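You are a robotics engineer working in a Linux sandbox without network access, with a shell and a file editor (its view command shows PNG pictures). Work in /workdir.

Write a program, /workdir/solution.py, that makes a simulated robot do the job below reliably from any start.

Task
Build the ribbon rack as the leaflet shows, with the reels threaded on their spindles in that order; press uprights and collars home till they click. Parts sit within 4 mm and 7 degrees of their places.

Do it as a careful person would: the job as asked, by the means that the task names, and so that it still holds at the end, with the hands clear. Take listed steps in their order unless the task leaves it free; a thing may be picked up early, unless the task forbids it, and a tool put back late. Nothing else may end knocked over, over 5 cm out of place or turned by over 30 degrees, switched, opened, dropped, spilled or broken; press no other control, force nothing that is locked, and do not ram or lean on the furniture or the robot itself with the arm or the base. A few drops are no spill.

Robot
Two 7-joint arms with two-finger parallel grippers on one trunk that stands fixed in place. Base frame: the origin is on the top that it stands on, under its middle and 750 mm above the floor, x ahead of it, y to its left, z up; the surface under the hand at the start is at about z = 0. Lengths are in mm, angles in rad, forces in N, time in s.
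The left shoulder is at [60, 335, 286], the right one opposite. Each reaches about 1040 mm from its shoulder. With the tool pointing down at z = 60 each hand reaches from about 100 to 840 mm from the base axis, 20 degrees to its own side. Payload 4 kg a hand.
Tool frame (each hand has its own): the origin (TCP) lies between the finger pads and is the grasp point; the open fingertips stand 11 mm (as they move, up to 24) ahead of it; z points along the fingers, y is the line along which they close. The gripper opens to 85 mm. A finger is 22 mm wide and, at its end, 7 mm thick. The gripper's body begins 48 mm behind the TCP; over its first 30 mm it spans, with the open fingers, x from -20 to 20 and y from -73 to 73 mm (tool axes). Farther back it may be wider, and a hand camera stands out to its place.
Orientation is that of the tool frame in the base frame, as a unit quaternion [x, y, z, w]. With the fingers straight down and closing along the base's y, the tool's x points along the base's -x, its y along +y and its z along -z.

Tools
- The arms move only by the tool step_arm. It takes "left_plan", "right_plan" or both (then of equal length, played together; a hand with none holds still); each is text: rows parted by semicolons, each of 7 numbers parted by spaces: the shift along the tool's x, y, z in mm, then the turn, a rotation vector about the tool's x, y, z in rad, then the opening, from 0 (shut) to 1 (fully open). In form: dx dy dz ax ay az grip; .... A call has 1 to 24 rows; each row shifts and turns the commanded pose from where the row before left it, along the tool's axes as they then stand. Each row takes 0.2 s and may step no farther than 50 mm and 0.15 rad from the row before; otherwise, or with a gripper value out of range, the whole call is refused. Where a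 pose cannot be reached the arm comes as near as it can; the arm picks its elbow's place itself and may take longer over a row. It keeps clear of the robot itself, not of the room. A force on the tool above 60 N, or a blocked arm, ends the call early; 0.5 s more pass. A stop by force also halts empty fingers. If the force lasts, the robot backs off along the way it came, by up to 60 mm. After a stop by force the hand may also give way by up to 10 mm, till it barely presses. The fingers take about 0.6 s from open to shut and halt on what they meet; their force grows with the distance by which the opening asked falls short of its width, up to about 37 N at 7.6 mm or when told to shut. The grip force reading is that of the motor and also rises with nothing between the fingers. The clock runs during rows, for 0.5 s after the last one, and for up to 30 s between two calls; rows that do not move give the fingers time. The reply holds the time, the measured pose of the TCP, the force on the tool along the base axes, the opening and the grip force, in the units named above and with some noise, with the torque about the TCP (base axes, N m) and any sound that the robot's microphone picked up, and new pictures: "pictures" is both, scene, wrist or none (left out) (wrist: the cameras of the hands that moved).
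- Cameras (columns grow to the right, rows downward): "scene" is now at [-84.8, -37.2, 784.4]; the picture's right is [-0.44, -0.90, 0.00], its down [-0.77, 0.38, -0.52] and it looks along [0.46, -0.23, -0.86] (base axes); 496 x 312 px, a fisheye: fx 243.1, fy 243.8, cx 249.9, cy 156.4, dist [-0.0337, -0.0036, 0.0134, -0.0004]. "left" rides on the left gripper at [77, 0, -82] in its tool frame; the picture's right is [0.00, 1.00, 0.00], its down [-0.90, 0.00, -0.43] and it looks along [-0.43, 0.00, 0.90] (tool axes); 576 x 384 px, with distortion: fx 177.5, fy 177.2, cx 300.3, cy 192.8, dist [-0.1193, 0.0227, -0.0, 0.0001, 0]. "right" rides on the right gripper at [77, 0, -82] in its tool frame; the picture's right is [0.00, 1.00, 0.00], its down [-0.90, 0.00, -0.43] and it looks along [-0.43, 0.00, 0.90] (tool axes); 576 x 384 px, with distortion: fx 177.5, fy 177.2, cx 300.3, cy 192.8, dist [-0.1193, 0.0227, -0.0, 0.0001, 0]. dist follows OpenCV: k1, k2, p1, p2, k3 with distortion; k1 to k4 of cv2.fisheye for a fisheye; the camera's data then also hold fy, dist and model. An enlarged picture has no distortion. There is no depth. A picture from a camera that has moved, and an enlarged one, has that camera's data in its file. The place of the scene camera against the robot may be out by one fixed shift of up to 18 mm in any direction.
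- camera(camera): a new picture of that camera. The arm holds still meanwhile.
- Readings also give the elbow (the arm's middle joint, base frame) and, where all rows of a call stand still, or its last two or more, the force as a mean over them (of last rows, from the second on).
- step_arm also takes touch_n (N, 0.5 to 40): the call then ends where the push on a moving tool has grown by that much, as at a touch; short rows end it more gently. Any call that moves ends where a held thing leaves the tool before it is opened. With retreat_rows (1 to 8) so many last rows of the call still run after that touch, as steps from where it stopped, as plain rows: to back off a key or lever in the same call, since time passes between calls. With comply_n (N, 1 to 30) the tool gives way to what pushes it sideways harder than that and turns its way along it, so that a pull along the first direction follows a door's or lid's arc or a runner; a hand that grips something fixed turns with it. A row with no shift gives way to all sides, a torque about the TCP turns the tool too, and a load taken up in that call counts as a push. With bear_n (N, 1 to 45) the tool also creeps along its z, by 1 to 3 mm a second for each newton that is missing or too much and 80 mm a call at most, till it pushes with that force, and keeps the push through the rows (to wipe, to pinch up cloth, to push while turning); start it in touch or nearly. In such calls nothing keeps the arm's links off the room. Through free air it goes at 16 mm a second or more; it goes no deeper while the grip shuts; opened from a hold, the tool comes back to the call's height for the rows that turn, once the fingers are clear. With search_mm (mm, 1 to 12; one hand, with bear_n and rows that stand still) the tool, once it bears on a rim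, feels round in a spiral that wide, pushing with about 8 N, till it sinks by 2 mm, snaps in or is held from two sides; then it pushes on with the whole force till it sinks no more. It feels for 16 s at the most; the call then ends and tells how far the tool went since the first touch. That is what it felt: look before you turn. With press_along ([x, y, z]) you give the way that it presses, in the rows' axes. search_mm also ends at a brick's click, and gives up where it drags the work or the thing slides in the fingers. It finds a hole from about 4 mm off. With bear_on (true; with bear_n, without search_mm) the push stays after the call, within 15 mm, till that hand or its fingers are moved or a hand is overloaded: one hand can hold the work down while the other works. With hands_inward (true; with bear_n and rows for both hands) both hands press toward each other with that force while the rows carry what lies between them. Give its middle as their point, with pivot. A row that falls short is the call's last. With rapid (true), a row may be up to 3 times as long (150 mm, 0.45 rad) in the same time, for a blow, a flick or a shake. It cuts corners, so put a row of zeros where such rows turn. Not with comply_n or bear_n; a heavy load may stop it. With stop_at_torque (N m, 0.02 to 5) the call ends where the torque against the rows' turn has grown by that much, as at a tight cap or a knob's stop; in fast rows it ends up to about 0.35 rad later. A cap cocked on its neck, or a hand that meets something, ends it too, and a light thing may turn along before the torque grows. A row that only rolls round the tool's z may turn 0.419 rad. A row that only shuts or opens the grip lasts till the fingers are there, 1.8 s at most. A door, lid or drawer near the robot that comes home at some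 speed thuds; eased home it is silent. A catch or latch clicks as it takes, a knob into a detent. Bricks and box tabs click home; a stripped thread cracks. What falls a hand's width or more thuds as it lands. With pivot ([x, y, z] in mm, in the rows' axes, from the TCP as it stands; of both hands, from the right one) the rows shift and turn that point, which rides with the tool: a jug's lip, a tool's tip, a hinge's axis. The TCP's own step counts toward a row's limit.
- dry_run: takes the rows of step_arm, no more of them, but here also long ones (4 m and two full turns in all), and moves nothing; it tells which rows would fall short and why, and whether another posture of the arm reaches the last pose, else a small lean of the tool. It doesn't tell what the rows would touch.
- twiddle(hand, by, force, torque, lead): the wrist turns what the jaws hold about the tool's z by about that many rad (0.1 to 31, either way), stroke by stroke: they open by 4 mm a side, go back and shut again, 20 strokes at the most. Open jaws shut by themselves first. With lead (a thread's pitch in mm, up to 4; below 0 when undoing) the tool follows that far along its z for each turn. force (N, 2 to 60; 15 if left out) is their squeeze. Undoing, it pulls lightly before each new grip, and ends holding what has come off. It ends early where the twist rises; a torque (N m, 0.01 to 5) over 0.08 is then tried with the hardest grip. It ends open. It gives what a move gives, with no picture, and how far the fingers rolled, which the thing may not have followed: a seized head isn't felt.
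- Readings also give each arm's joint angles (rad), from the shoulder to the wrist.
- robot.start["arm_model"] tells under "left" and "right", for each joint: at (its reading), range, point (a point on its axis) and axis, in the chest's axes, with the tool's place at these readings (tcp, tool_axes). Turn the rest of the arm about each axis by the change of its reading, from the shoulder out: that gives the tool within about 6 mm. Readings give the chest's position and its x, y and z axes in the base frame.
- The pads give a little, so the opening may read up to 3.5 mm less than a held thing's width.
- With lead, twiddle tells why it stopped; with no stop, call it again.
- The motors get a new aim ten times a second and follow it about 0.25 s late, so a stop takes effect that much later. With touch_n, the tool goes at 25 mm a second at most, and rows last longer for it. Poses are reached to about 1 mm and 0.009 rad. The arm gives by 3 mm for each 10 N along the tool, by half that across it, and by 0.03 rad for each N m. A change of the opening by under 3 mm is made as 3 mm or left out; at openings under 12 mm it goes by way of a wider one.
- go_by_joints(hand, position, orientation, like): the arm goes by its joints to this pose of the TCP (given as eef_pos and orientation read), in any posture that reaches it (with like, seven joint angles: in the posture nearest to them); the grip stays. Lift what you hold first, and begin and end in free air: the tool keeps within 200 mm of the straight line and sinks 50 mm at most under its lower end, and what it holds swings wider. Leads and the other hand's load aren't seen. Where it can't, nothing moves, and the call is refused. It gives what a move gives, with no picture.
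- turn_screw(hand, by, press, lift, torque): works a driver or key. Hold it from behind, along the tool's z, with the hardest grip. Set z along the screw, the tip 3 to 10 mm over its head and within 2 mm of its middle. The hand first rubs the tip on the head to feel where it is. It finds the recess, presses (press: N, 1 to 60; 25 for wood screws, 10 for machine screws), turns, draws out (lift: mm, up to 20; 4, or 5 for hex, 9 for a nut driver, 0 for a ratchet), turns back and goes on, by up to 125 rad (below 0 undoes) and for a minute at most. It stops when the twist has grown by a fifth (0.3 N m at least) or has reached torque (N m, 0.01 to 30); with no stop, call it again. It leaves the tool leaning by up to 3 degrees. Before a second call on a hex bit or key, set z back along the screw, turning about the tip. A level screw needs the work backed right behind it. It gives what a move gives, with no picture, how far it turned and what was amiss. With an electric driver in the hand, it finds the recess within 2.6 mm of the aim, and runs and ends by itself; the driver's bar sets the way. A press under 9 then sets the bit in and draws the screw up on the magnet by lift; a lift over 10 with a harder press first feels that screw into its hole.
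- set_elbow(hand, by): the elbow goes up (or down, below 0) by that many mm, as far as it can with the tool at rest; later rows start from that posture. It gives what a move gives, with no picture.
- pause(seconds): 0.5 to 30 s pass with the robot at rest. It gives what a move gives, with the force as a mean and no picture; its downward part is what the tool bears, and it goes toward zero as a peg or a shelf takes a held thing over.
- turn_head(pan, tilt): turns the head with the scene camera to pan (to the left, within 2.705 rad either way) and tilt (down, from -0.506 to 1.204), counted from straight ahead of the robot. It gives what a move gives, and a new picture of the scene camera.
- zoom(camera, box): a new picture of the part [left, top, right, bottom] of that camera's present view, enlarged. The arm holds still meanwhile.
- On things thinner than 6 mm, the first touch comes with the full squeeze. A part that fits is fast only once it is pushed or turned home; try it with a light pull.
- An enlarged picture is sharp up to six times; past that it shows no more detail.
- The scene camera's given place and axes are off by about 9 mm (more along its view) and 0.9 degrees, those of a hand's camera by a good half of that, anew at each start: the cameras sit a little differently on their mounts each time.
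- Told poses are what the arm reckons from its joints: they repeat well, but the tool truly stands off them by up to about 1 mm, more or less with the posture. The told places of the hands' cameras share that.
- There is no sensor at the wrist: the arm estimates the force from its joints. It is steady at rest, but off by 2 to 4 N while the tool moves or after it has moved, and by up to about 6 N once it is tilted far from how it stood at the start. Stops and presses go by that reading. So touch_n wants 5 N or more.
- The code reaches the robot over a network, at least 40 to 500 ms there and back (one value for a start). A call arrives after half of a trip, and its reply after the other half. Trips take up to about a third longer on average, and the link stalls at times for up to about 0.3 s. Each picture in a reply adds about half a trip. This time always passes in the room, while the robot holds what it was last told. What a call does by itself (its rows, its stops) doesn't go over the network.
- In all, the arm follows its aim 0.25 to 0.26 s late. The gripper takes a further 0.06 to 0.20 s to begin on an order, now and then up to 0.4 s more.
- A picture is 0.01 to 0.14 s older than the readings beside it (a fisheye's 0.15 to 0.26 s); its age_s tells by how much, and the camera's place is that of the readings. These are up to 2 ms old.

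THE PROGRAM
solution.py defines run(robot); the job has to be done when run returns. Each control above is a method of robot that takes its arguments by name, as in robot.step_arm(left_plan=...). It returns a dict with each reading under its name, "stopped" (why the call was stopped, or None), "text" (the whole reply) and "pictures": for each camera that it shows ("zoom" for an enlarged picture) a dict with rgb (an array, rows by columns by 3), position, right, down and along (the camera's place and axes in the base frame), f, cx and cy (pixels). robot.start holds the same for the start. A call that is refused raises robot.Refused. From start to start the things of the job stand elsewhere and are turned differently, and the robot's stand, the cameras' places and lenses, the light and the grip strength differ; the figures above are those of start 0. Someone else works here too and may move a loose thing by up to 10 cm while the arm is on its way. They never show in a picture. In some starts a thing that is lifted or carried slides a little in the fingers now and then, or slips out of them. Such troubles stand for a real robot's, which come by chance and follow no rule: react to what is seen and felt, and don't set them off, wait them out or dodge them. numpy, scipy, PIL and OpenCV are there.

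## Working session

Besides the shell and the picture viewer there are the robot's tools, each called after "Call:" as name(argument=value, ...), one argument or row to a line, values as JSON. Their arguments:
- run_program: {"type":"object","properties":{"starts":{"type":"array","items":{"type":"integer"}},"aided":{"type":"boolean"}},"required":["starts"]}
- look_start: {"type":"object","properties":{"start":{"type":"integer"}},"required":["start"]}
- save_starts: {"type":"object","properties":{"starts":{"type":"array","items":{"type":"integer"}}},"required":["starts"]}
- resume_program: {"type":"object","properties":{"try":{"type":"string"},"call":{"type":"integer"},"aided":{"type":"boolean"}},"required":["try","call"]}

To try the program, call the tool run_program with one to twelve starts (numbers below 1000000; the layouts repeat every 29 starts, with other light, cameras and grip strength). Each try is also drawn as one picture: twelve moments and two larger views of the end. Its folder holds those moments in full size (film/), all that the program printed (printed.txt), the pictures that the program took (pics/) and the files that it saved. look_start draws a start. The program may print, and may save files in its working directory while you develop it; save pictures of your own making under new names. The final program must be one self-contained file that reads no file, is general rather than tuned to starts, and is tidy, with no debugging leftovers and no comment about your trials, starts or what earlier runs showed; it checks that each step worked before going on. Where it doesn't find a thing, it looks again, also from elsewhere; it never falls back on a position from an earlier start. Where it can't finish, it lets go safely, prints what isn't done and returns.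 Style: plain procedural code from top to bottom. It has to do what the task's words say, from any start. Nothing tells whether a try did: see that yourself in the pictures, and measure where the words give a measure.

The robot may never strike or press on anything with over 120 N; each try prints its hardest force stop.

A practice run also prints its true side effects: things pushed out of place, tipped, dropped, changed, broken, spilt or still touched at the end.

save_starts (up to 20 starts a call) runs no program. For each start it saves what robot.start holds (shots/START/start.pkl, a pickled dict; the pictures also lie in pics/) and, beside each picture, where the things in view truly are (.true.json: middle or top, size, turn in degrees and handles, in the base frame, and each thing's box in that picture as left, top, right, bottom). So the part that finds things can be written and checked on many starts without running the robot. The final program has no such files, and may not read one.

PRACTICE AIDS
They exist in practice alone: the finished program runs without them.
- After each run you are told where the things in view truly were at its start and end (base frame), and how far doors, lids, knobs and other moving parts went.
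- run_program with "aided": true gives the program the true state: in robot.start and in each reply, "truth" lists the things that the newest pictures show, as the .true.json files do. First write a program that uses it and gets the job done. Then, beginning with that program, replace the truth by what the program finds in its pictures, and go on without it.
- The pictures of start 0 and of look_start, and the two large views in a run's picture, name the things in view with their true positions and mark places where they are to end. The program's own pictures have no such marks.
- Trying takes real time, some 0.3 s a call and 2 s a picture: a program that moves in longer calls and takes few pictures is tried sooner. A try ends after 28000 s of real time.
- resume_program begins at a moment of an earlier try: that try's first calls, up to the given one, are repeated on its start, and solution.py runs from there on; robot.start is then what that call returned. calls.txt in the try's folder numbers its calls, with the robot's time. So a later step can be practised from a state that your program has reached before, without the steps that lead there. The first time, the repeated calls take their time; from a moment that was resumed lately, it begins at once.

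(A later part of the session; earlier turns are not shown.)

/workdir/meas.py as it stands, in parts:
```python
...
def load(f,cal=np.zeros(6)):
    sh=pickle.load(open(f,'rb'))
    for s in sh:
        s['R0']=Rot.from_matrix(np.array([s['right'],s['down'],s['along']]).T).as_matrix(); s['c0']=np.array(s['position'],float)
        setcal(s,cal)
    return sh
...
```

Call:
run_program(
  starts=[0],
)

```text
start 0: the program ran to its end; ended at 34 s after 27 calls; force stops 0; side effects: none; picture: runs/009_start0/film.png
truly, at the start (base frame, mm): ribbon rack base middle [455.0, -42.0, 12.0], turned 103.0 degrees; reel spindle middle [561.0, -292.0, 19.0], turned 32.0 degrees; narrow ribbon reel middle [454.0, 210.0, 18.0], turned 90.0 degrees; narrow ribbon reel middle [626.0, 296.0, 18.0], turned 90.0 degrees; narrow ribbon reel middle [540.0, 124.0, 18.0], turned 90.0 degrees; narrow ribbon reel middle [454.0, 296.0, 18.0], turned 90.0 degrees; narrow ribbon reel middle [658.0, 217.0, 18.0], turned 83.0 degrees; reel spindle middle [480.0, -215.0, 84.0], turned 90.0 degrees; wide ribbon reel middle [422.0, 124.0, 21.0], turned 167.0 degrees; wide ribbon reel middle [540.0, 296.0, 21.0], turned 90.0 degrees; wide ribbon reel middle [664.0, 16.0, 13.0], turned 145.0 degrees; wide ribbon reel middle [540.0, 210.0, 21.0], turned 90.0 degrees; guide bar middle [650.0, -310.0, 24.0], turned 90.0 degrees; rack upright middle [483.0, -405.0, 69.0], turned 90.0 degrees; rack upright middle [483.0, -345.0, 69.0], turned 90.0 degrees; spindle collar middle [608.0, -401.0, 13.0], turned -90.0 degrees
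truly, at the end (base frame, mm): ribbon rack base middle [455.0, -42.0, 12.0], turned 103.0 degrees; reel spindle middle [561.0, -292.0, 19.0], turned 32.0 degrees; narrow ribbon reel middle [454.0, 210.0, 18.0], turned 90.0 degrees; narrow ribbon reel middle [626.0, 296.0, 18.0], turned 90.0 degrees; narrow ribbon reel middle [540.0, 124.0, 18.0], turned 90.0 degrees; narrow ribbon reel middle [454.0, 296.0, 18.0], turned 90.0 degrees; narrow ribbon reel middle [658.0, 217.0, 18.0], turned 83.0 degrees; reel spindle middle [480.0, -215.0, 84.0], turned 90.0 degrees; wide ribbon reel middle [422.0, 124.0, 21.0], turned 167.0 degrees; wide ribbon reel middle [540.0, 296.0, 21.0], turned 90.0 degrees; wide ribbon reel middle [664.0, 16.0, 13.0], turned 145.0 degrees; wide ribbon reel middle [540.0, 210.0, 21.0], turned 90.0 degrees; guide bar middle [650.0, -310.0, 24.0], turned 90.0 degrees; rack upright middle [483.0, -405.0, 69.0], turned 90.0 degrees; rack upright middle [483.0, -345.0, 69.0], turned 90.0 degrees; spindle collar middle [608.0, -401.0, 13.0], turned -90.0 degrees
0 0 0 0  {} 22.7 [622.4, -108.5, 23.6] [0.0, 1.0, 0.0, 0.004] [0.2, -0.4, 1.3] 17.6 None
0 0 2 0 0 0 0.2 {} 23.7 [622.4, -108.5, 23.6] [0.0, 1.0, 0.0, 0.004] [-1.1, -1.0, 4.4] 17.6 None
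0 0 2 0 0 0 0.2 {} 24.7 [622.4, -108.5, 23.6] [0.0, 1.0, 0.0, 0.003] [-2.5, -1.8, 7.6] 17.6 None
0 0 -4 0 0 0 0.2 {} 25.6 [622.4, -108.5, 23.6] [0.0, 1.0, 0.0, 0.003] [0.1, -0.5, 1.7] 17.6 None
0 0 -10 0 0 0 0.2 {} 26.6 [622.1, -108.7, 33.7] [0.0, 1.0, 0.0, 0.004] [0.5, -1.9, 1.0] 17.6 None
0 0 10 0 0 0 0.2;0 0 10 0 0 0 0.2;0 0 10 {'touch_n': 6} 28.2 [621.9, -108.7, 23.9] [0.0, 1.0, 0.0, 0.003] [0.6, -1.2, 2.8] 17.2 stopped in row 2 (right hand): the force on the tool changed by as much as was asked; the commanded pose now lies on the row's line, as far along as the tool got
0 0 0 0 0 0 0.2 {} 29.2 [622.2, -108.6, 23.9] [0.0, 1.0, 0.0, 0.004] [1.0, -0.9, 2.2] 17.2 None
0 0 0 0 0 0 0.2;0 0 0 0 0 0 0.2;0 0 0 0  {'bear_n': 30} 32.0 [622.4, -106.4, 24.1] [-0.001, 1.0, 0.0, 0.002] [-9.8, -4.7, 29.5] 17.6 None
t: 32.0
left_eef_pos: [399.9, 450.2, 330.3]
left_orientation: [-0.256, 0.967, 0.0, -0.002]
left_wrist_force: [1.7, 0.9, -1.2]
left_mean force: [1.81, 0.9, -1.17]
left_ft_torque: [-0.01, 0.22, 0.21]
left_gripper_width: 85.3
left_grasp_force: 0.0
left_joint angles: [-0.656, 0.148, -0.367, 1.635, 0.054, 1.374, 2.904]
left_elbow: [104.0, 371.0, 702.0]
right_eef_pos: [622.4, -106.4, 24.1]
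right_orientation: [-0.001, 1.0, 0.0, 0.002]
right_wrist_force: [-9.8, -4.7, 29.5]
right_mean force: [-8.05, -4.38, 25.93]
right_ft_torque: [-0.02, 0.54, 0.06]
right_gripper_width: 17.6
right_grasp_force: 1.3
right_joint angles: [0.009, 1.162, -0.86, 1.196, 0.869, 1.147, 2.25]
right_elbow: [443.9, -334.0, 457.0]
right joints allow a turn about the tool's z of: [6.283, -0.873]
chest position: [-0.0, 0.1, 285.7]
chest axes: [[1.0, 0.0, 0.0006], [0.0, 1.0, -0.0001], [-0.0006, 0.0001, 1.0]]
head pan, tilt: [-0.459, 1.026]
0 0 0 0 0 0 0.2 {} 33.0 [622.4, -106.4, 24.1] [-0.001, 1.0, 0.0, 0.002] [-9.6, -4.6, 29.7] 17.6 None
0 0 -20 0 0 0 0.2 {} 34.0 [622.6, -108.5, 26.1] [-0.001, 1.0, 0.0, 0.001] [-0.9, -2.3, 1.2] 16.8 None
{'stopped': None, 'text': 'right hand would fall short: row 2 (row 2: joint 4 at its end (1 is at the shoulder); short by 302.0 mm and 0.0 rad; no clear posture reaches the last pose from here)', 'right hand would fall short': 'row 2 (row 2: joint 4 at its end (1 is at the shoulder); short by 302.0 mm and 0.0 rad; no clear posture reaches the last pose from here)', 'pictures': {}}
```

```bash
cd /workdir; grep -v '^left_\|^right_\|^chest' runs/009_start0/printed.txt | cut -c1-330 | head -24
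```

```text
left at [399.6 450.3 330.2] err [-0.4  0.3  0.2] [-0.005  0.003 -0.002] F [1.3, 1.1, -1.4] j [-0.66, 0.147, -0.367, 1.635, 0.051, 1.374, 2.908] t 2.2
right at [ 619.4 -110.   329.6] err [-0.6  0.  -0.4] [-0.002  0.006  0.   ] F [0.1, -1.3, 0.6] j [0.131, 0.888, -0.958, 0.62, 0.714, 1.833, 2.498] t 4.1
right at [ 622.5 -109.2   40.6] err [2.5 0.8 0.6] [-0.002 -0.006  0.   ] F [-0.1, -2.5, 0.1] j [-0.003, 1.138, -0.881, 1.197, 0.869, 1.171, 2.25] t 6.5
0 0 0 0 0 0 0.2 {} 7.5 [622.4, -109.6, 40.6] [0.0, 1.0, 0.0, 0.003] [0.2, -2.3, 0.2] 17.2 None
0 0 0 0 0 0 0.2 {} 8.5 [622.4, -109.6, 40.6] [0.0, 1.0, 0.0, 0.003] [0.2, -2.3, 0.0] 17.2 None
0 0 0 0 0 0 0.2 {} 9.4 [622.4, -109.6, 40.6] [0.0, 1.0, 0.0, 0.003] [0.2, -2.3, 0.1] 17.2 None
0.3 0 0 0 0 0 0.2 {} 10.4 [622.4, -109.6, 40.6] [0.0, 1.0, 0.0, 0.003] [0.3, -2.3, 0.1] 17.2 None
0.3 0 0 0 0 0 0.2 {} 11.4 [621.4, -109.5, 40.6] [0.0, 1.0, 0.0, 0.003] [0.2, -1.8, 1.2] 17.2 None
0.3 0 0 0 0 0 0.2 {} 12.4 [621.5, -109.6, 40.5] [0.0, 1.0, 0.0, 0.003] [0.1, -1.9, 1.1] 17.2 None
-0.3 0.3 0 0 0 0 0.2 {} 13.4 [621.5, -109.5, 40.5] [0.0, 1.0, 0.0, 0.003] [0.0, -2.1, 1.1] 17.2 None
-0.3 0.3 0 0 0 0 0.2 {} 14.3 [622.0, -108.4, 40.5] [0.0, 1.0, 0.0, 0.003] [-0.5, -3.2, 0.4] 17.6 None
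-0.3 0.3 0 0 0 0 0.2 {} 15.3 [622.0, -108.6, 40.4] [0.0, 1.0, 0.0, 0.003] [-0.5, -3.2, 0.3] 17.6 None
0 0 0 0.004 0 0 0.2 {} 16.3 [622.0, -108.6, 40.4] [0.0, 1.0, 0.0, 0.003] [-0.6, -3.1, 0.3] 17.6 None
0 0 0 -0.004 0 0 0.2 {} 17.3 [622.0, -108.6, 40.4] [0.0, 1.0, 0.0, 0.003] [-0.5, -3.1, 0.2] 17.6 None
0 0 2 0 0 0 0.2;0 0 2 0 0 0 0.2;0 0 2 0  {'touch_n': 6} 20.4 [622.2, -108.6, 23.6] [0.0, 1.0, 0.0, 0.003] [-0.4, -0.8, 2.0] 17.2 stopped in row 11 (right hand): the force on the tool changed by as much as was asked; the commanded pose now lies on the row's line, as far along as the tool got
t: 20.4
right joints allow a turn about the tool's z of: [6.283, -0.873]
head pan, tilt: [-0.459, 1.026]
stopped in row 11 (right hand): the force on the tool changed by as much as was asked; the commanded pose now lies on the row's line, as far along as the tool got
['stopped', 'text', 't', 'left_eef_pos', 'left_orientation', 'left_wrist_force', 'left_ft_torque', 'left_gripper_width', 'left_grasp_force', 'left_joint angles', 'left_elbow', 'right_eef_pos', 'right_orientation', 'right_wrist_force', 'right_ft_torque', 'right_gripper_width', 'right_grasp_force', 'right_joint angles', 'right_elb
0 0 0 0 0 0 0.2 {} 21.3 [622.4, -108.5, 23.6] [0.0, 1.0, 0.0, 0.004] [0.0, -0.4, 1.3] 17.2 None
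0 0 0 0 0 0 0.2;0 0 0 0 0 0 0.2;0 0 0 0  {} 22.7 [622.4, -108.5, 23.6] [0.0, 1.0, 0.0, 0.004] [0.2, -0.4, 1.3] 17.6 None
0 0 2 0 0 0 0.2 {} 23.7 [622.4, -108.5, 23.6] [0.0, 1.0, 0.0, 0.004] [-1.1, -1.0, 4.4] 17.6 None
0 0 2 0 0 0 0.2 {} 24.7 [622.4, -108.5, 23.6] [0.0, 1.0, 0.0, 0.003] [-2.5, -1.8, 7.6] 17.6 None
```

```bash
mkdir -p /workdir/src; cd /workdir; cat > src/a_shapes.py <<'E'
"""Builds the ribbon rack of the leaflet.

Every part has a model (convex pieces and edges). The hand cameras find the parts, the models are fitted
to the pictures, and grips and paths are chosen so that hand and arm keep clear of all that is known.
Lengths are in mm. Poses are 4 x 4 matrices in the base frame. Round parts have their axis along z.
"""
from functools import lru_cache

import cv2
import numpy as np
from scipy.optimize import linear_sum_assignment
from scipy.spatial import ConvexHull
from scipy.spatial.transform import Rotation

# The leaflet. Rack axes: x to the right as seen from the brass rule, y to the back, z up.
UPPER_REELS = ('red', 'orange', 'yellow', 'green', 'blue')      # from the flange on, which lies to the left
LOWER_REELS = ('purple', 'pink', 'white', 'teal')
BASE_TOP, SLOT_X, SLOT_Y = 24.0, 65.8, 3.15
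UPPER_NOTCH, LOWER_NOTCH, BAR_NOTCH = (51.0, 94.8), (-11.7, 44.8), (-58.5, 25.8)    # (y, z) of the axes
FLANGE_LOW, FLANGE_HIGH, SHOULDER, SPINDLE_TIP = 16.0, 21.0, 123.3, 149.0           # along the spindle

# The parts tray: two slots with the uprights, and a stand with a hole for each spindle.
MAT_TOP, HOLDER_TOP, STAND_TOP = 8.0, 21.0, 25.0
HOLDER_SLOTS = ((-35.0, 57.0), (-95.0, 57.0))
STAND_HOLES = ((35.0, 60.0), (95.0, 60.0))

UPRIGHT_OUTLINE = (
    (-75, 0), (-75, 34.3), (-71.8, 39.2), (-66.3, 39.2), (-63.2, 34.3), (-63.2, 21.8), (-53.8, 21.8),
    (-53.8, 34.3), (-50.3, 39.2), (-45.3, 39.2), (-24.6, 58), (-19.4, 58), (-16.3, 53), (-16.3, 40.8),
    (-7.1, 40.8), (-7.1, 53), (-3.7, 58), (1.3, 58), (38.2, 108), (43.1, 108), (46.3, 103), (46.3, 90.8),
    (55.6, 90.8), (55.6, 103), (58.9, 108), (63.9, 108), (75, 93.4), (75, 0), (53.1, 0), (53.1, -12),
    (-46.9, -12), (-46.9, 0))

X, Y, Z = np.eye(3)
STATE = {}      # the robot, its last reply and its arm model
HANDS = {}      # for each hand: commanded pose, opening, held part, camera correction
PARTS = {}      # for each part found: name, shape, pose


class Trouble(Exception):
    """A step did not work out."""


# ---------------------------------------------------------------- poses

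def turn(vector):
    return cv2.Rodrigues(np.array(vector, float))[0]


def turn_of(matrix):
    return Rotation.from_matrix(matrix).as_rotvec()


def pose(place=(0, 0, 0), axes=None):
    result = np.eye(4)
    result[:3, 3] = place
    if axes is not None:
        result[:3, :3] = axes
    return result


def spun(axis, degrees):
    return pose(axes=turn(np.radians(degrees) * np.asarray(axis)))


def inverse(frame):
    return pose(-frame[:3, 3] @ frame[:3, :3], frame[:3, :3].T)


def placed(frame, points):
    return np.asarray(points, float) @ frame[:3, :3].T + frame[:3, 3]


def shifted(frame, by):
    return pose(by) @ frame


def unit(vector):
    return vector / (np.linalg.norm(vector, axis=-1, keepdims=True) + 1e-12)


def angle_between(a, b):
    return np.degrees(np.arccos(np.clip(unit(a) @ unit(b), -1, 1)))


def pointed(frame, axis):
    """The frame, turned the shortest way till its z lies along axis."""
    about = np.cross(frame[:3, 2], axis)
    about = unit(about) if np.linalg.norm(about) > 1e-9 else frame[:3, 0]
    return pose(frame[:3, 3], turn(about * np.radians(angle_between(frame[:3, 2], axis))) @ frame[:3, :3])


def gap(a, b):
    """Distance and angle (degrees) between two poses."""
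    return np.linalg.norm(a[:3, 3] - b[:3, 3]), np.degrees(np.linalg.norm(turn_of(a[:3, :3].T @ b[:3, :3])))


def yaw_of(frame):
    return np.degrees(np.arctan2(frame[1, 0], frame[0, 0]))


def downward(yaw, pitch=0, roll=0):
    """Fingers down; at yaw 0 the camera is on the robot's side, and pitch swings the fingers towards it."""
    return spun(Z, yaw) @ spun(Y, 180 + pitch) @ spun(X, roll)


# ---------------------------------------------------------------- shapes

def block(x0, x1, y0, y1, z0, z1):
    return np.array([(x, y, z) for x in (x0, x1) for y in (y0, y1) for z in (z0, z1)], float)


def slab(outline, half):
    return np.array([(x, y, z) for x in (-half, half) for y, z in outline], float)


def ring(radius, z, count, middle=(0, 0)):
    """Edge samples of a circle: rows of place and direction."""
    t = np.arange(count) * 2 * np.pi / count
    return np.c_[middle[0] + radius * np.cos(t), middle[1] + radius * np.sin(t), z + 0 * t, -np.sin(t), np.cos(t), 0 * t]


def drum(radius, z0, z1):
    return np.vstack([ring(radius, z, 16)[:, :3] for z in (z0, z1)])


def line(a, b, spacing=5.0, margin=1.5):
    """Edge samples of a straight edge."""
    a, b = np.array(a, float), np.array(b, float)
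    length = np.linalg.norm(b - a)
    count = max(1, round((length - 2 * margin) / spacing))
    along = margin + (np.arange(count) + 0.5) * (length - 2 * margin) / count
    return np.c_[a + along[:, None] * unit(b - a), np.tile(unit(b - a), (count, 1))]


def rectangle(x0, x1, y0, y1, z, spacing=5.0, margin=1.5):
    corners = ((x0, y0, z), (x1, y0, z), (x1, y1, z), (x0, y1, z))
    return np.vstack([line(corners[i - 1], corners[i], spacing, margin) for i in range(4)])


def skin_of(corners, spacing):
    """Points spread over the surface of a convex piece."""
    points = []
    for a, b, c in corners[ConvexHull(corners).simplices]:
        n = int(max(np.linalg.norm(b - a), np.linalg.norm(c - a), np.linalg.norm(c - b)) / spacing * 1.5) + 1
        points += [a + (b - a) * i / n + (c - a) * j / n for i in range(n + 1) for j in range(n + 1 - i)]
    points = np.vstack([corners, points])
    return points[np.unique(np.round(points / spacing), axis=0, return_index=True)[1]]


def make_shape(pieces, edges=(), rods=(), spacing=5.0):
    """A shape: convex pieces as planes, points on its skin, sharp edges, and rods (radius, z0, z1) with outlines."""
    faces = [np.unique(np.round(ConvexHull(piece).equations, 5), axis=0) for piece in pieces]
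    most = max(len(f) for f in faces)
    corners = np.vstack(pieces)
    return {'planes': np.array([np.vstack([f, np.repeat(f[:1], most - len(f), 0)]) for f in faces]),
            'skin': np.vstack([skin_of(piece, spacing) for piece in pieces]) if spacing else corners,
            'edges': np.vstack([np.zeros((0, 6)), *edges]), 'rods': rods, 'pieces': pieces,
            'low': corners.min(0), 'high': corners.max(0)}


def turned_shape(rods, rings):
    return make_shape([drum(*rod) for rod in rods], [ring(*r) for r in rings], rods)


def reel_edges(middle, width):
    return [ring(r, middle + side * width / 2, n) for side in (-1, 1) for r, n in ((27, 48), (11, 24), (5.9, 16))]


def reel_width(colour):
    return 20.0 if colour in UPPER_REELS else 25.0


@lru_cache(maxsize=None)
def shape_of(kind):
    if kind == 'base':
        slots = [rectangle(x - 6.6, x + 6.6, SLOT_Y - 50.5, SLOT_Y + 50.5, BASE_TOP, 4) for x in (-SLOT_X, SLOT_X)]
        rule = line((-80, -76.8, BASE_TOP + 0.3), (80, -76.8, BASE_TOP + 0.3), 6)
        return make_shape([block(-92, 92, -88.2, 88.2, 0, BASE_TOP)],
                          [rectangle(-91.9, 91.9, -88.2, 88.2, BASE_TOP, 6, 8), *slots, rule], spacing=0)
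    if kind == 'upright':
        o = UPRIGHT_OUTLINE
        pieces = [o[0:5] + ((-63.2, 0),), ((-63.2, 0), o[5], o[6], (-53.8, 0)),
                  ((-53.8, 0), *o[7:10], (-45.3, 0)), ((-45.3, 0), *o[9:13], (-16.3, 0)),
                  ((-16.3, 0), o[13], o[14], (-7.1, 0)), ((-7.1, 0), *o[15:18], (1.3, 0)),
                  ((1.3, 0), *o[17:21], (46.3, 0)), ((46.3, 0), o[21], o[22], (55.6, 0)),
                  ((55.6, 0), *o[23:28]), o[28:]]
        edges = [line((x, *o[i - 1]), (x, *o[i]), 5, 1) for x in (-6, 6) for i in range(len(o))]
        edges += [line((-6, *corner), (6, *corner), 2.5, 1) for corner in o[:28]]
        return make_shape([slab(piece, 6) for piece in pieces], edges, spacing=6)
    if kind == 'tray':
        cradles = [piece for x in (-50, 50) for piece in (block(x - 5, x + 5, -125, -95, 0, 20),
                                                          block(x - 5, x + 5, -120, -114.5, 0, 29),
                                                          block(x - 5, x + 5, -105.5, -100, 0, 29))]
        return make_shape([block(-125, 125, -140, 140, 0, MAT_TOP), block(15, 115, 40, 80, 0, STAND_TOP),
                           block(-117, -13, -5, 125, 0, HOLDER_TOP), *cradles],
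                          [rectangle(-125, 125, -140, 140, MAT_TOP, 10), rectangle(15, 115, 40, 80, STAND_TOP, 4),
                           *[ring(4.3, STAND_TOP, 14, hole) for hole in STAND_HOLES]], spacing=0)
    if kind == 'mat':
        return make_shape([block(-125, 125, -125, 125, 0, MAT_TOP)], [rectangle(-125, 125, -125, 125, MAT_TOP, 8)], spacing=0)
    if kind == 'leaflet':
        sides = [line((x, 0, 2), (x, 148, 262), 10) for x in (-211, 211)]
        return make_shape([slab(((-2, 0), (146, 266), (156, 266), (186, 0)), 213)],
                          [line((-211, 0, 2), (211, 0, 2), 10), *sides], spacing=0)
    if kind == 'spindle':
        return turned_shape(((4, 0, FLANGE_LOW), (16, FLANGE_LOW, FLANGE_HIGH), (5, FLANGE_HIGH, SHOULDER),
                             (4, SHOULDER, SPINDLE_TIP)),
                            ((3.5, 0, 14), (15.4, FLANGE_LOW, 32), (15.4, FLANGE_HIGH, 32), (3.5, SPINDLE_TIP - 0.3, 14)))
    if kind == 'bar':
        return turned_shape(((7.6, -84, -75), (4, -75, 75), (7.6, 75, 84)),
                            [(7.3, z, 20) for z in (-84, -75, 75, 84)])
    if kind == 'collar':
        return turned_shape(((15.2, -5, 5),), [(r, z, n) for z in (-5, 5) for r, n in ((15.1, 36), (4.8, 16))])
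    width = reel_width(kind)
    return make_shape([drum(27.2, -width / 2, width / 2)], reel_edges(0, width))


def fingertip(opening):
    """How far the fingertips stand ahead of the TCP."""
    return np.sqrt(57.5 ** 2 - (opening / 2 - 5.7) ** 2) - 33.5


@lru_cache(maxsize=None)
def hand_shape(opening):
    tip, half = fingertip(opening), opening / 2
    swing = np.arcsin(37 / 57.5) - np.arcsin((half - 5.7) / 57.5) - 0.12
    crank_y, crank_z = 30.6 + 31.7 * np.cos(swing), 31.7 * np.sin(swing) - 89
    pieces = []
    for side in ((1, 1, 1), (1, -1, 1)):
        pieces += [block(-11, 11, half, half + 7.5, tip - 38, tip) * side,
                   slab(((half + 7, tip - 6), (half + 12, tip - 6), (half + 14.5, tip - 13), (half + 14.5, tip - 40),
                         (half + 7, tip - 40)), 10) * side,
                   slab(((half + 1, tip - 38), (half + 14.5, tip - 38), (half + 29, tip - 45), (half + 33, tip - 51),
                         (crank_y + 7, crank_z), (crank_y + 2, crank_z - 7), (30, -98), (7, -86)), 19.5) * side]
    camera = np.array([(x, y, z) for y in (-14, 14) for x, z in ((64, -91), (85, -81), (99, -110), (76, -121))], float)
    pieces += [block(-20, 20, -24, 24, -98, -48), drum(38, -200, -96), camera, block(30, 72, -8, 8, -130, -105),
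               block(30, 79, -47, 47, -182, -129), block(-55, -30, -14, 14, -127, -81)]
    return make_shape(pieces, spacing=6)


def add_part(name, kind, frame):
    PARTS[name] = {'name': name, 'kind': kind, 'shape': shape_of(kind), 'pose': frame}
    return PARTS[name]


def distance_to(part, points, reach=25.0):
    """Least distance from the points to the part, as far as reach; below zero inside it."""
    shape = part['shape']
    local = placed(inverse(part['pose']), points)
    local = local[((local > shape['low'] - reach) & (local < shape['high'] + reach)).all(1)]
    if not len(local):
        return reach
    planes = shape['planes']
    return min(reach, (planes[..., :3] @ local.T + planes[..., 3:]).max(1).min())


def hidden_by(shape, frame, points, eye, grow):
    """Which of the points the shape, grown by so much, hides from the eye."""
    planes, local = shape['planes'], inverse(frame)
    near = planes[..., :3] @ placed(local, points).T + planes[..., 3:] - grow
    far = planes[..., :3] @ placed(local, eye)[:, None] + planes[..., 3:] - grow
    cross = near / np.where(np.abs(near - far) < 1e-9, 1e-9, near - far)
    enter = np.where(near > 0, np.where(far > 0, 2, cross), 0).max(1)
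    leave = np.where((far > 0) & (near <= 0), cross, 1).min(1)
    return (enter < leave).any(0)


E
cat > src/b_motion.py <<'E'
# ---------------------------------------------------------------- the arms

def reading(hand, what):
    return np.array(STATE['reply'][f'{hand}_{what}'], float)


def tool_pose(hand):
    return pose(reading(hand, 'eef_pos'), Rotation.from_quat(reading(hand, 'orientation')).as_matrix())


def other_hand(hand):
    return 'left' if hand == 'right' else 'right'


def arm_at(hand, joints):
    """Tool pose, Jacobian and the joints' places for these joint angles."""
    model = STATE['arms'][hand]
    axes, shift, points, lines = np.eye(3), STATE['chest'], np.empty((7, 3)), np.empty((7, 3))
    for i, angle in enumerate(joints - model['at']):
        points[i], lines[i] = axes @ model['point'][i] + shift, axes @ model['axis'][i]
        axes = axes @ turn(model['axis'][i] * angle)
        shift = points[i] - axes @ model['point'][i]
    tool = pose(axes @ model['tcp'] + shift, axes @ model['tool_axes'].T)
    return tool, np.vstack([np.cross(lines, tool[:3, 3] - points).T, 300 * lines.T]), points


def follow(hand, joints, path):
    """The joint angles at the end of the path, taking least steps as the arm does; None where it would fall short."""
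    low, high = STATE['arms'][hand]['range'].T
    spare = np.array([0.1, 0.1, 0.1, 0.2, 0.1, 0.05, 0.08])
    low, high = np.minimum(low + spare, joints - 0.01), np.maximum(high - spare, joints + 0.01)
    for goal in path:
        for _ in range(8):
            tool, jacobian, points = arm_at(hand, joints)
            error = np.r_[goal[:3, 3] - tool[:3, 3], 300 * cv2.Rodrigues(goal[:3, :3] @ tool[:3, :3].T)[0].ravel()]
            if np.linalg.norm(error) < 3:
                break
            step = jacobian.T @ np.linalg.solve(jacobian @ jacobian.T + 4 * np.eye(6), error)
            joints = joints + step * min(1, 0.2 / np.abs(step).max())
        else:
            return None
        if (joints < low).any() or (joints > high).any() or not links_clear(hand, points):
            return None
    return joints


def links_clear(hand, points):
    """Whether upper arm, forearm and wrist keep off the table, the tall things and the trunk."""
    t = np.linspace(0, 1, 8)[:, None]
    links = np.vstack([points[a] + t * (points[b] - points[a]) for a, b in ((2, 3), (3, 5), (5, 6))])
    if links[:, 2].min() < 110 or np.hypot(links[:, 0] + 40, links[:, 1]).min() < 170:
        return False
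    low = links[links[:, 2] < 340]
    return not len(low) or all(distance_to(part, low, 70) > 58 for part in PARTS.values()
                               if part['kind'] in ('leaflet', 'upright', 'spindle', 'roll') and 'hand' not in part)


def between(start, goal, step=20.0, degrees=6.0, round_turns=0):
    """Poses from start (left out) to goal on a straight line; round_turns adds whole turns about the vertical."""
    change = goal[:3, :3] @ start[:3, :3].T
    twist = np.arctan2(change[1, 0] - change[0, 1], change[0, 0] + change[1, 1]) + 2 * np.pi * round_turns
    swing = turn_of(turn(-twist * Z) @ change)
    way = goal[:3, 3] - start[:3, 3]
    count = int(max(np.linalg.norm(way) / step, np.degrees(np.hypot(twist, np.linalg.norm(swing))) / degrees)) + 1
    return [pose(start[:3, 3] + way * t, turn(twist * t * Z) @ turn(swing * t) @ start[:3, :3])
            for t in np.arange(1, count + 1) / count]


def clearance(path, opening, load=None, ignore=(), enough=25.0):
    """Least distance of the hand, and of a load (shape, pose in the tool), to the table and the parts on a path."""
    skin = hand_shape(round(opening))['skin']
    if load is not None:
        skin = np.vstack([skin, placed(load[1], load[0]['skin'])])
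    points = np.vstack([placed(frame, skin) for frame in path])
    least = min(enough, points[:, 2].min())
    for part in PARTS.values():
        if least > 0 and part['name'] not in ignore and 'hand' not in part:
            top = placed(part['pose'], block(*np.c_[part['shape']['low'], part['shape']['high']].ravel()))[:, 2].max()
            least = min(least, distance_to(part, points[points[:, 2] < top + least], least))
    return least


def load_of(hand):
    part = HANDS[hand]['held']
    return None if part is None else (part['shape'], part['in_hand'])


def take_reply(reply):
    STATE['reply'] = reply
    for hand, state in HANDS.items():
        if state['held'] is not None:
            state['held']['pose'] = tool_pose(hand) @ state['held']['in_hand']
    if 'click' in reply['text']:
        STATE['clicks'] += 1
    return reply['stopped']


def play(hand, path, **options):
    """Runs the poses as rows. Returns why it was stopped, or None."""
    state = HANDS[hand]
    size = -(-len(path) // -(-len(path) // 24))
    for first in range(0, len(path), size):
        start, rows = state['aim'], []
        for frame in path[first:first + size]:
            step = inverse(state['aim']) @ frame
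            rows.append(' '.join(f'{v:.5f}' for v in (*step[:3, 3], *turn_of(step[:3, :3]), state['grip'])))
            state['aim'] = frame
        stopped = take_reply(STATE['robot'].step_arm(**{f'{hand}_plan': ';'.join(rows)}, **options))
        if stopped and 'touch_n' in options:
            way = unit(state['aim'][:3, 3] - start[:3, 3])
            state['aim'] = shifted(state['aim'], way * (way @ (reading(hand, 'eef_pos') - state['aim'][:3, 3])))
        elif stopped or 'out of reach' in STATE['reply']['text']:
            state['aim'], stopped = tool_pose(hand), stopped or 'out of reach'
        if stopped:
            return stopped
    return None


def wait(hand, rows=1):
    play(hand, [HANDS[hand]['aim']] * rows)


def set_opening(hand, opening):
    HANDS[hand]['grip'] = min(1.0, opening / 85)
    wait(hand, 3)
    return float(reading(hand, 'gripper_width'))


def go_straight(hand, goal, step=20.0):
    stopped = play(hand, between(HANDS[hand]['aim'], goal, step))
    if stopped:
        raise Trouble(f'the {hand} hand was stopped: {stopped}')


def settle(hand, goal, near=0.35, degrees=0.25):
    """Brings the tool exactly to a pose close by. Tiny steps get lost, so each try comes in from a little higher."""
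    for _ in range(3):
        off, tilt = gap(tool_pose(hand), goal)
        if off < near and tilt < degrees:
            break
        above = shifted(goal, 4 * Z)
        play(hand, between(HANDS[hand]['aim'], above, 8) + [above, goal, goal])
        HANDS[hand]['aim'] = tool_pose(hand)


def feel_to(hand, goal, force=6.0, step=3.0):
    """Goes straight to the goal, or till the tool touches. Returns how much of the way is left."""
    way = unit(goal[:3, 3] - HANDS[hand]['aim'][:3, 3])
    step = max(step, min(10.0, gap(HANDS[hand]['aim'], goal)[0] / 23))
    play(hand, between(HANDS[hand]['aim'], goal, step), touch_n=force)
    return way @ (goal[:3, 3] - reading(hand, 'eef_pos'))


def route(hand, joints, start, goal, opening, load):
    """The lowest free path up, across and down from start to goal, and the joint angles there; or None."""
    at_ends = min(clearance([start], opening, load), clearance([goal], opening, load))
    lowest = max(start[2, 3], goal[2, 3])
    heights = [None] + [z for z in np.arange(lowest, 440, 25)]
    ways = [0, 1, -1]
    for height in heights:
        for round_turns in list(ways):
            if height is None:
                legs = [between(start, goal, round_turns=round_turns)]
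            else:
                first, second = shifted(start, (height - start[2, 3]) * Z), shifted(goal, (height - goal[2, 3]) * Z)
                legs = [between(start, first), between(first, second, round_turns=round_turns), between(second, goal)]
            across = legs[len(legs) // 2]
            if len(across) > 58 or clearance(across, opening, load) < min(15, at_ends - 0.5):
                continue
            path = [frame for leg in legs for frame in leg]
            arrival = follow(hand, joints, path)
            if arrival is None:
                if height is not None:
                    ways.remove(round_turns)
            elif clearance(path, opening, load) >= min(5, at_ends - 1):
                return path, arrival
    return None


def opening_now(hand):
    state = HANDS[hand]
    return float(reading(hand, 'gripper_width')) if state['held'] is not None else 85 * state['grip']


def travel(hand, goal):
    """Goes to the goal through free air. Returns False, without moving, where there is no way."""
    state = HANDS[hand]
    found = route(hand, reading(hand, 'joint angles'), state['aim'], goal, opening_now(hand), load_of(hand))
    if found is None:
        return False
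    stopped = play(hand, found[0])
    if stopped:
        raise Trouble(f'the {hand} hand was stopped: {stopped}')
    if gap(tool_pose(hand), goal)[0] > 1.5 or gap(tool_pose(hand), goal)[1] > 0.6:
        wait(hand)
        state['aim'] = tool_pose(hand)
        go_straight(hand, goal)
    return True


E
cat > src/c_vision.py <<'E'
# ---------------------------------------------------------------- pictures and model fitting

def camera_of(picture):
    axes = Rotation.from_matrix(np.array([picture['right'], picture['down'], picture['along']]).T).as_matrix()
    return pose(picture['position'], axes)


def eye_pose(view):
    return view['told'] @ HANDS[view['hand']]['correction']


def pixels(view, points):
    local = placed(inverse(eye_pose(view)), points)
    return local[..., :2] / np.maximum(local[..., 2:], 1) * view['f'] + view['centre']


def snap(hand, points, margin=12.0):
    """An enlarged picture of these points from where the hand stands."""
    state = HANDS[hand]
    lens = state['lens']
    local = placed(inverse(tool_pose(hand) @ state['mount'] @ state['correction']), np.reshape(points, (-1, 3)))
    depth = np.maximum(local[:, 2:], 20)
    rays = np.clip(np.vstack([(local[:, :2] - margin) / depth, (local[:, :2] + margin) / depth]), (-1.7, -1.2), (1.7, 1.2))
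    low, high = rays.min(0), rays.max(0)
    corners = np.array([low, high, (low[0], high[1]), (high[0], low[1])])
    r2 = (corners ** 2).sum(1, keepdims=True)
    spots = corners * (1 + lens['dist'][0] * r2 + lens['dist'][1] * r2 ** 2) * lens['f'] + (lens['cx'], lens['cy'])
    size = np.array(lens['rgb'].shape[1::-1])
    first = np.clip(spots.min(0), 0, size - 40)
    last = np.clip(spots.max(0), first + 40, size)
    picture = STATE['robot'].zoom(camera=hand, box=[int(v) for v in (*first, *np.ceil(last))])['pictures']['zoom']
    return view_of(hand, picture, tool_pose(hand), float(reading(hand, 'gripper_width')))


def view_of(hand, picture, tool, opening):
    rgb = np.asarray(picture['rgb'], np.float32)
    return {'hand': hand, 'rgb': cv2.GaussianBlur(rgb, (0, 0), 0.8), 'told': camera_of(picture), 'f': picture['f'],
            'centre': np.array([picture['cx'], picture['cy']]), 'tool': tool, 'opening': round(opening)}


def outline_of(part):
    """Corners of the box round a part."""
    return placed(part['pose'], block(*np.c_[part['shape']['low'], part['shape']['high']].ravel()))


def sample(image, spots):
    flat = spots.reshape(-1, 2).astype(np.float32)
    rows = -(-len(flat) // 1024)
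    grid = np.resize(flat, (rows, 1024, 2))
    values = cv2.remap(image, grid, None, cv2.INTER_LINEAR, borderMode=cv2.BORDER_REPLICATE)
    return values.reshape(rows * 1024, -1)[:len(flat)].reshape(*spots.shape[:-1], -1)


def in_sight(view, points, but=None):
    """Which points lie in the picture and are hidden neither by the hand nor by a known part."""
    eye, spots = eye_pose(view)[:3, 3], pixels(view, points)
    seen = ((spots > 4) & (spots < np.array(view['rgb'].shape[1::-1]) - 5)).all(1)
    blockers = [(fingers_shape(view['opening']), view['tool'], 1.5)]
    blockers += [(part['shape'], part['pose'], -0.3) for part in PARTS.values() if part is not but]
    for shape, frame, grow in blockers:
        if seen.any():
            seen[seen] = ~hidden_by(shape, frame, points[seen], eye, grow)
    return seen


@lru_cache(maxsize=None)
def fingers_shape(opening):
    return make_shape(hand_shape(opening)['pieces'][:8], spacing=0)


def edges_in(view, part, frame):
    """Edge samples of the part, in its own axes, that the view would show with the part at this pose."""
    shape, eye = part['shape'], eye_pose(view)[:3, 3]
    local = placed(inverse(frame), eye)
    edges = [shape['edges']]
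    for radius, z0, z1 in shape['rods']:
        if np.hypot(*local[:2]) > 1.5 * radius:
            half = np.arccos(radius / np.hypot(*local[:2]))
            for bearing in np.arctan2(local[1], local[0]) + np.array([-half, half]):
                x, y = radius * np.cos(bearing), radius * np.sin(bearing)
                edges.append(line((x, y, z0), (x, y, z1), 3.0))
    edges = np.vstack(edges)
    points = placed(frame, edges[:, :3])
    across = np.linalg.norm(np.cross(unit(local - edges[:, :3]), edges[:, 3:]), axis=1) > 0.25
    return edges[across & ~hidden_by(shape, frame, points, eye, -0.7) & in_sight(view, points, part)]


def edge_offsets(view, points, directions, reach):
    """For each edge sample: its pixel, its normal, how far along that the picture has an edge, and how clear that is."""
    spots = pixels(view, points)
    along = unit(pixels(view, points + 0.1 * directions) - spots)
    normal = along[:, ::-1] * (-1, 1)
    steps = np.arange(-reach - 1.5, reach + 1.6, 0.5)
    probes = (spots[:, None, None] + steps[:, None, None] * normal[:, None, None]
              + np.arange(-2, 3)[:, None] * along[:, None, None])
    profile = np.sqrt(sample(view['rgb'], probes).mean(2) + 8) * 22
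    slope = np.linalg.norm(profile[:, 2:] - profile[:, :-2], axis=2)
    before, here, after, steps = slope[:, :-2], slope[:, 1:-1], slope[:, 2:], steps[2:-2]
    merit = np.where((here >= before) & (here > after), np.sqrt(here) * np.exp(-(steps / reach) ** 2), 0)
    best = np.arange(len(points)), merit.argmax(1)
    offset = steps[best[1]] + 0.25 * (before[best] - after[best]) / (before[best] - 2 * here[best] + after[best] - 1e-9)
    clear = np.where(merit[best] > 0, np.clip((here[best] - 2) / 8, 0, 1), 0)
    return spots, normal, np.where(clear > 0, offset, 0), clear


def edge_terms(view, part, frame, edges, reach):
    """Residuals (px), their weights, and their slopes against a small move of the part and of the camera."""
    eye = eye_pose(view)
    points = placed(frame, edges[:, :3])
    local = placed(inverse(eye), points)
    reach = float(np.clip(reach * view['f'] / np.median(local[:, 2]), 2.0, 24.0))
    _, normal, offset, clear = edge_offsets(view, points, edges[:, 3:] @ frame[:3, :3].T, reach)
    slope = view['f'] / local[:, 2:] * np.c_[normal, -(normal * local[:, :2]).sum(1) / local[:, 2]]
    world = slope @ eye[:3, :3].T
    of_part = np.c_[world, np.cross(points - frame[:3, 3], world)]
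    of_camera = -np.c_[slope, np.cross(local, slope)]
    weight = clear / (1 + (offset / (0.35 * reach)) ** 2) ** 2
    return offset, weight, of_part, of_camera, clear


def nudged(frame, move):
    return pose(frame[:3, 3] + move[:3], turn(move[3:]) @ frame[:3, :3])


def freedom(shift, degrees, axes=None):
    """How firmly a fit holds to its first guess: the spread along and about each of these axes."""
    spread = np.r_[np.broadcast_to(shift, 3), np.radians(np.broadcast_to(degrees, 3))]
    axes = np.kron(np.eye(2), np.eye(3) if axes is None else axes)
    return axes @ np.diag(spread ** -2.0) @ axes.T


ON_TABLE = freedom((30, 30, 0.3), (0.1, 0.1, 20))


def fit(part, views, firm, reach=4.0, guess=None):
    """Fits the part's edges to the views. Returns its pose and the share of its edges that the pictures bear out."""
    guess = part['pose'] if guess is None else guess
    frame, shown = guess, []
    for i, now in enumerate(np.r_[np.geomspace(reach, 0.6, 7), 0.6]):
        if i % 3 == 0:
            shown = [(view, edges_in(view, part, frame)) for view in views]
            shown = [(view, edges) for view, edges in shown if len(edges) > 7]
        normal = firm.copy()
        pull = -firm @ np.r_[frame[:3, 3] - guess[:3, 3], turn_of(frame[:3, :3] @ guess[:3, :3].T)]
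        agreed = []
        for view, edges in shown:
            offset, weight, slope, _, clear = edge_terms(view, part, frame, edges, now)
            weight = weight * 0.5 * min(1.0, 0.8 / now)
            normal += slope.T @ (slope * weight[:, None])
            pull += slope.T @ (offset * weight)
            agreed.append(np.minimum(1, 2 * clear) * (np.abs(offset) < np.maximum(1.2, 0.5 * np.linalg.norm(slope[:, :3], axis=1))))
        if not agreed:
            return guess, 0.0
        frame = nudged(frame, np.linalg.solve(normal, pull))
    return frame, float(np.concatenate(agreed).mean())


def edge_field(image, blur):
    """For each pixel the doubled direction of its colour edge, up to 1 long, smeared over blur pixels."""
    soft = np.sqrt(image + 8) * 22
    dx, dy = cv2.Sobel(soft, cv2.CV_32F, 1, 0) / 8, cv2.Sobel(soft, cv2.CV_32F, 0, 1) / 8
    xx, yy, xy = (dx * dx).sum(2), (dy * dy).sum(2), (dx * dy).sum(2)
    field = np.dstack([xx - yy, 2 * xy]) / (xx + yy + 40)[..., None]
    return cv2.GaussianBlur(field, (0, 0), blur)


def best_guesses(part, views, guesses, blur=1.5, count=3, apart=4.0):
    """Of many poses close to the part's, the few whose edges agree best with the views."""
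    guesses = np.array(guesses)
    score = np.zeros(len(guesses))
    for view in views:
        edges = edges_in(view, part, part['pose'])
        if len(edges) < 8:
            continue
        edges = edges[::-(-len(edges) // 150)]
        scale = view['f'] / np.linalg.norm(placed(part['pose'], edges[:, :3].mean(0)) - eye_pose(view)[:3, 3])
        field = edge_field(view['rgb'], max(1.0, blur * scale))
        points = edges[:, :3] @ guesses[:, :3, :3].transpose(0, 2, 1) + guesses[:, None, :3, 3]
        spots = pixels(view, points)
        along = unit(pixels(view, points + 0.1 * edges[:, 3:] @ guesses[:, :3, :3].transpose(0, 2, 1)) - spots)
        doubled = np.stack([along[..., 1] ** 2 - along[..., 0] ** 2, -2 * along[..., 0] * along[..., 1]], -1)
        score += (sample(field, spots) * doubled).sum(2).mean(1)
    marks = part['shape']['low'], part['shape']['high']
    chosen = []
    for i in np.argsort(-score)[:400]:
        if all(np.abs(placed(guesses[i], marks) - placed(other, marks)).max() > apart for other in chosen):
            chosen.append(guesses[i])
            if len(chosen) == count:
                break
    return chosen


def best_fit(part, views, firm, guesses, reach=3.0):
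    return max((fit(part, views, firm, reach, guess) for guess in guesses), key=lambda found: found[1])


def fit_camera(hand, part, views):
    """Fits the camera's true place on the hand, together with the pose of a part that rests on the table."""
    state = HANDS[hand]
    guess = part['pose']
    firm = np.zeros((12, 12))
    firm[:6, :6], firm[6:, 6:] = ON_TABLE, freedom(8, 1)
    for now in np.r_[np.geomspace(3, 0.6, 8), 0.6]:
        frame, correction = part['pose'], state['correction']
        normal = firm.copy()
        pull = -firm @ np.r_[frame[:3, 3] - guess[:3, 3], turn_of(frame[:3, :3] @ guess[:3, :3].T),
                             correction[:3, 3], turn_of(correction[:3, :3])]
        agreed = []
        for view in views:
            offset, weight, of_part, of_camera, clear = edge_terms(view, part, frame, edges_in(view, part, frame), now)
            slope = np.c_[of_part, of_camera]
            normal += slope.T @ (slope * weight[:, None])
            pull += slope.T @ (offset * weight)
            agreed.append(np.mean((clear > 0.3) & (np.abs(offset) < 1.5)))
        move = np.linalg.solve(normal, pull)
        part['pose'], state['correction'] = nudged(frame, move[:6]), correction @ nudged(np.eye(4), move[6:])
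    return min(agreed)


E
```

```text
(no output)
```

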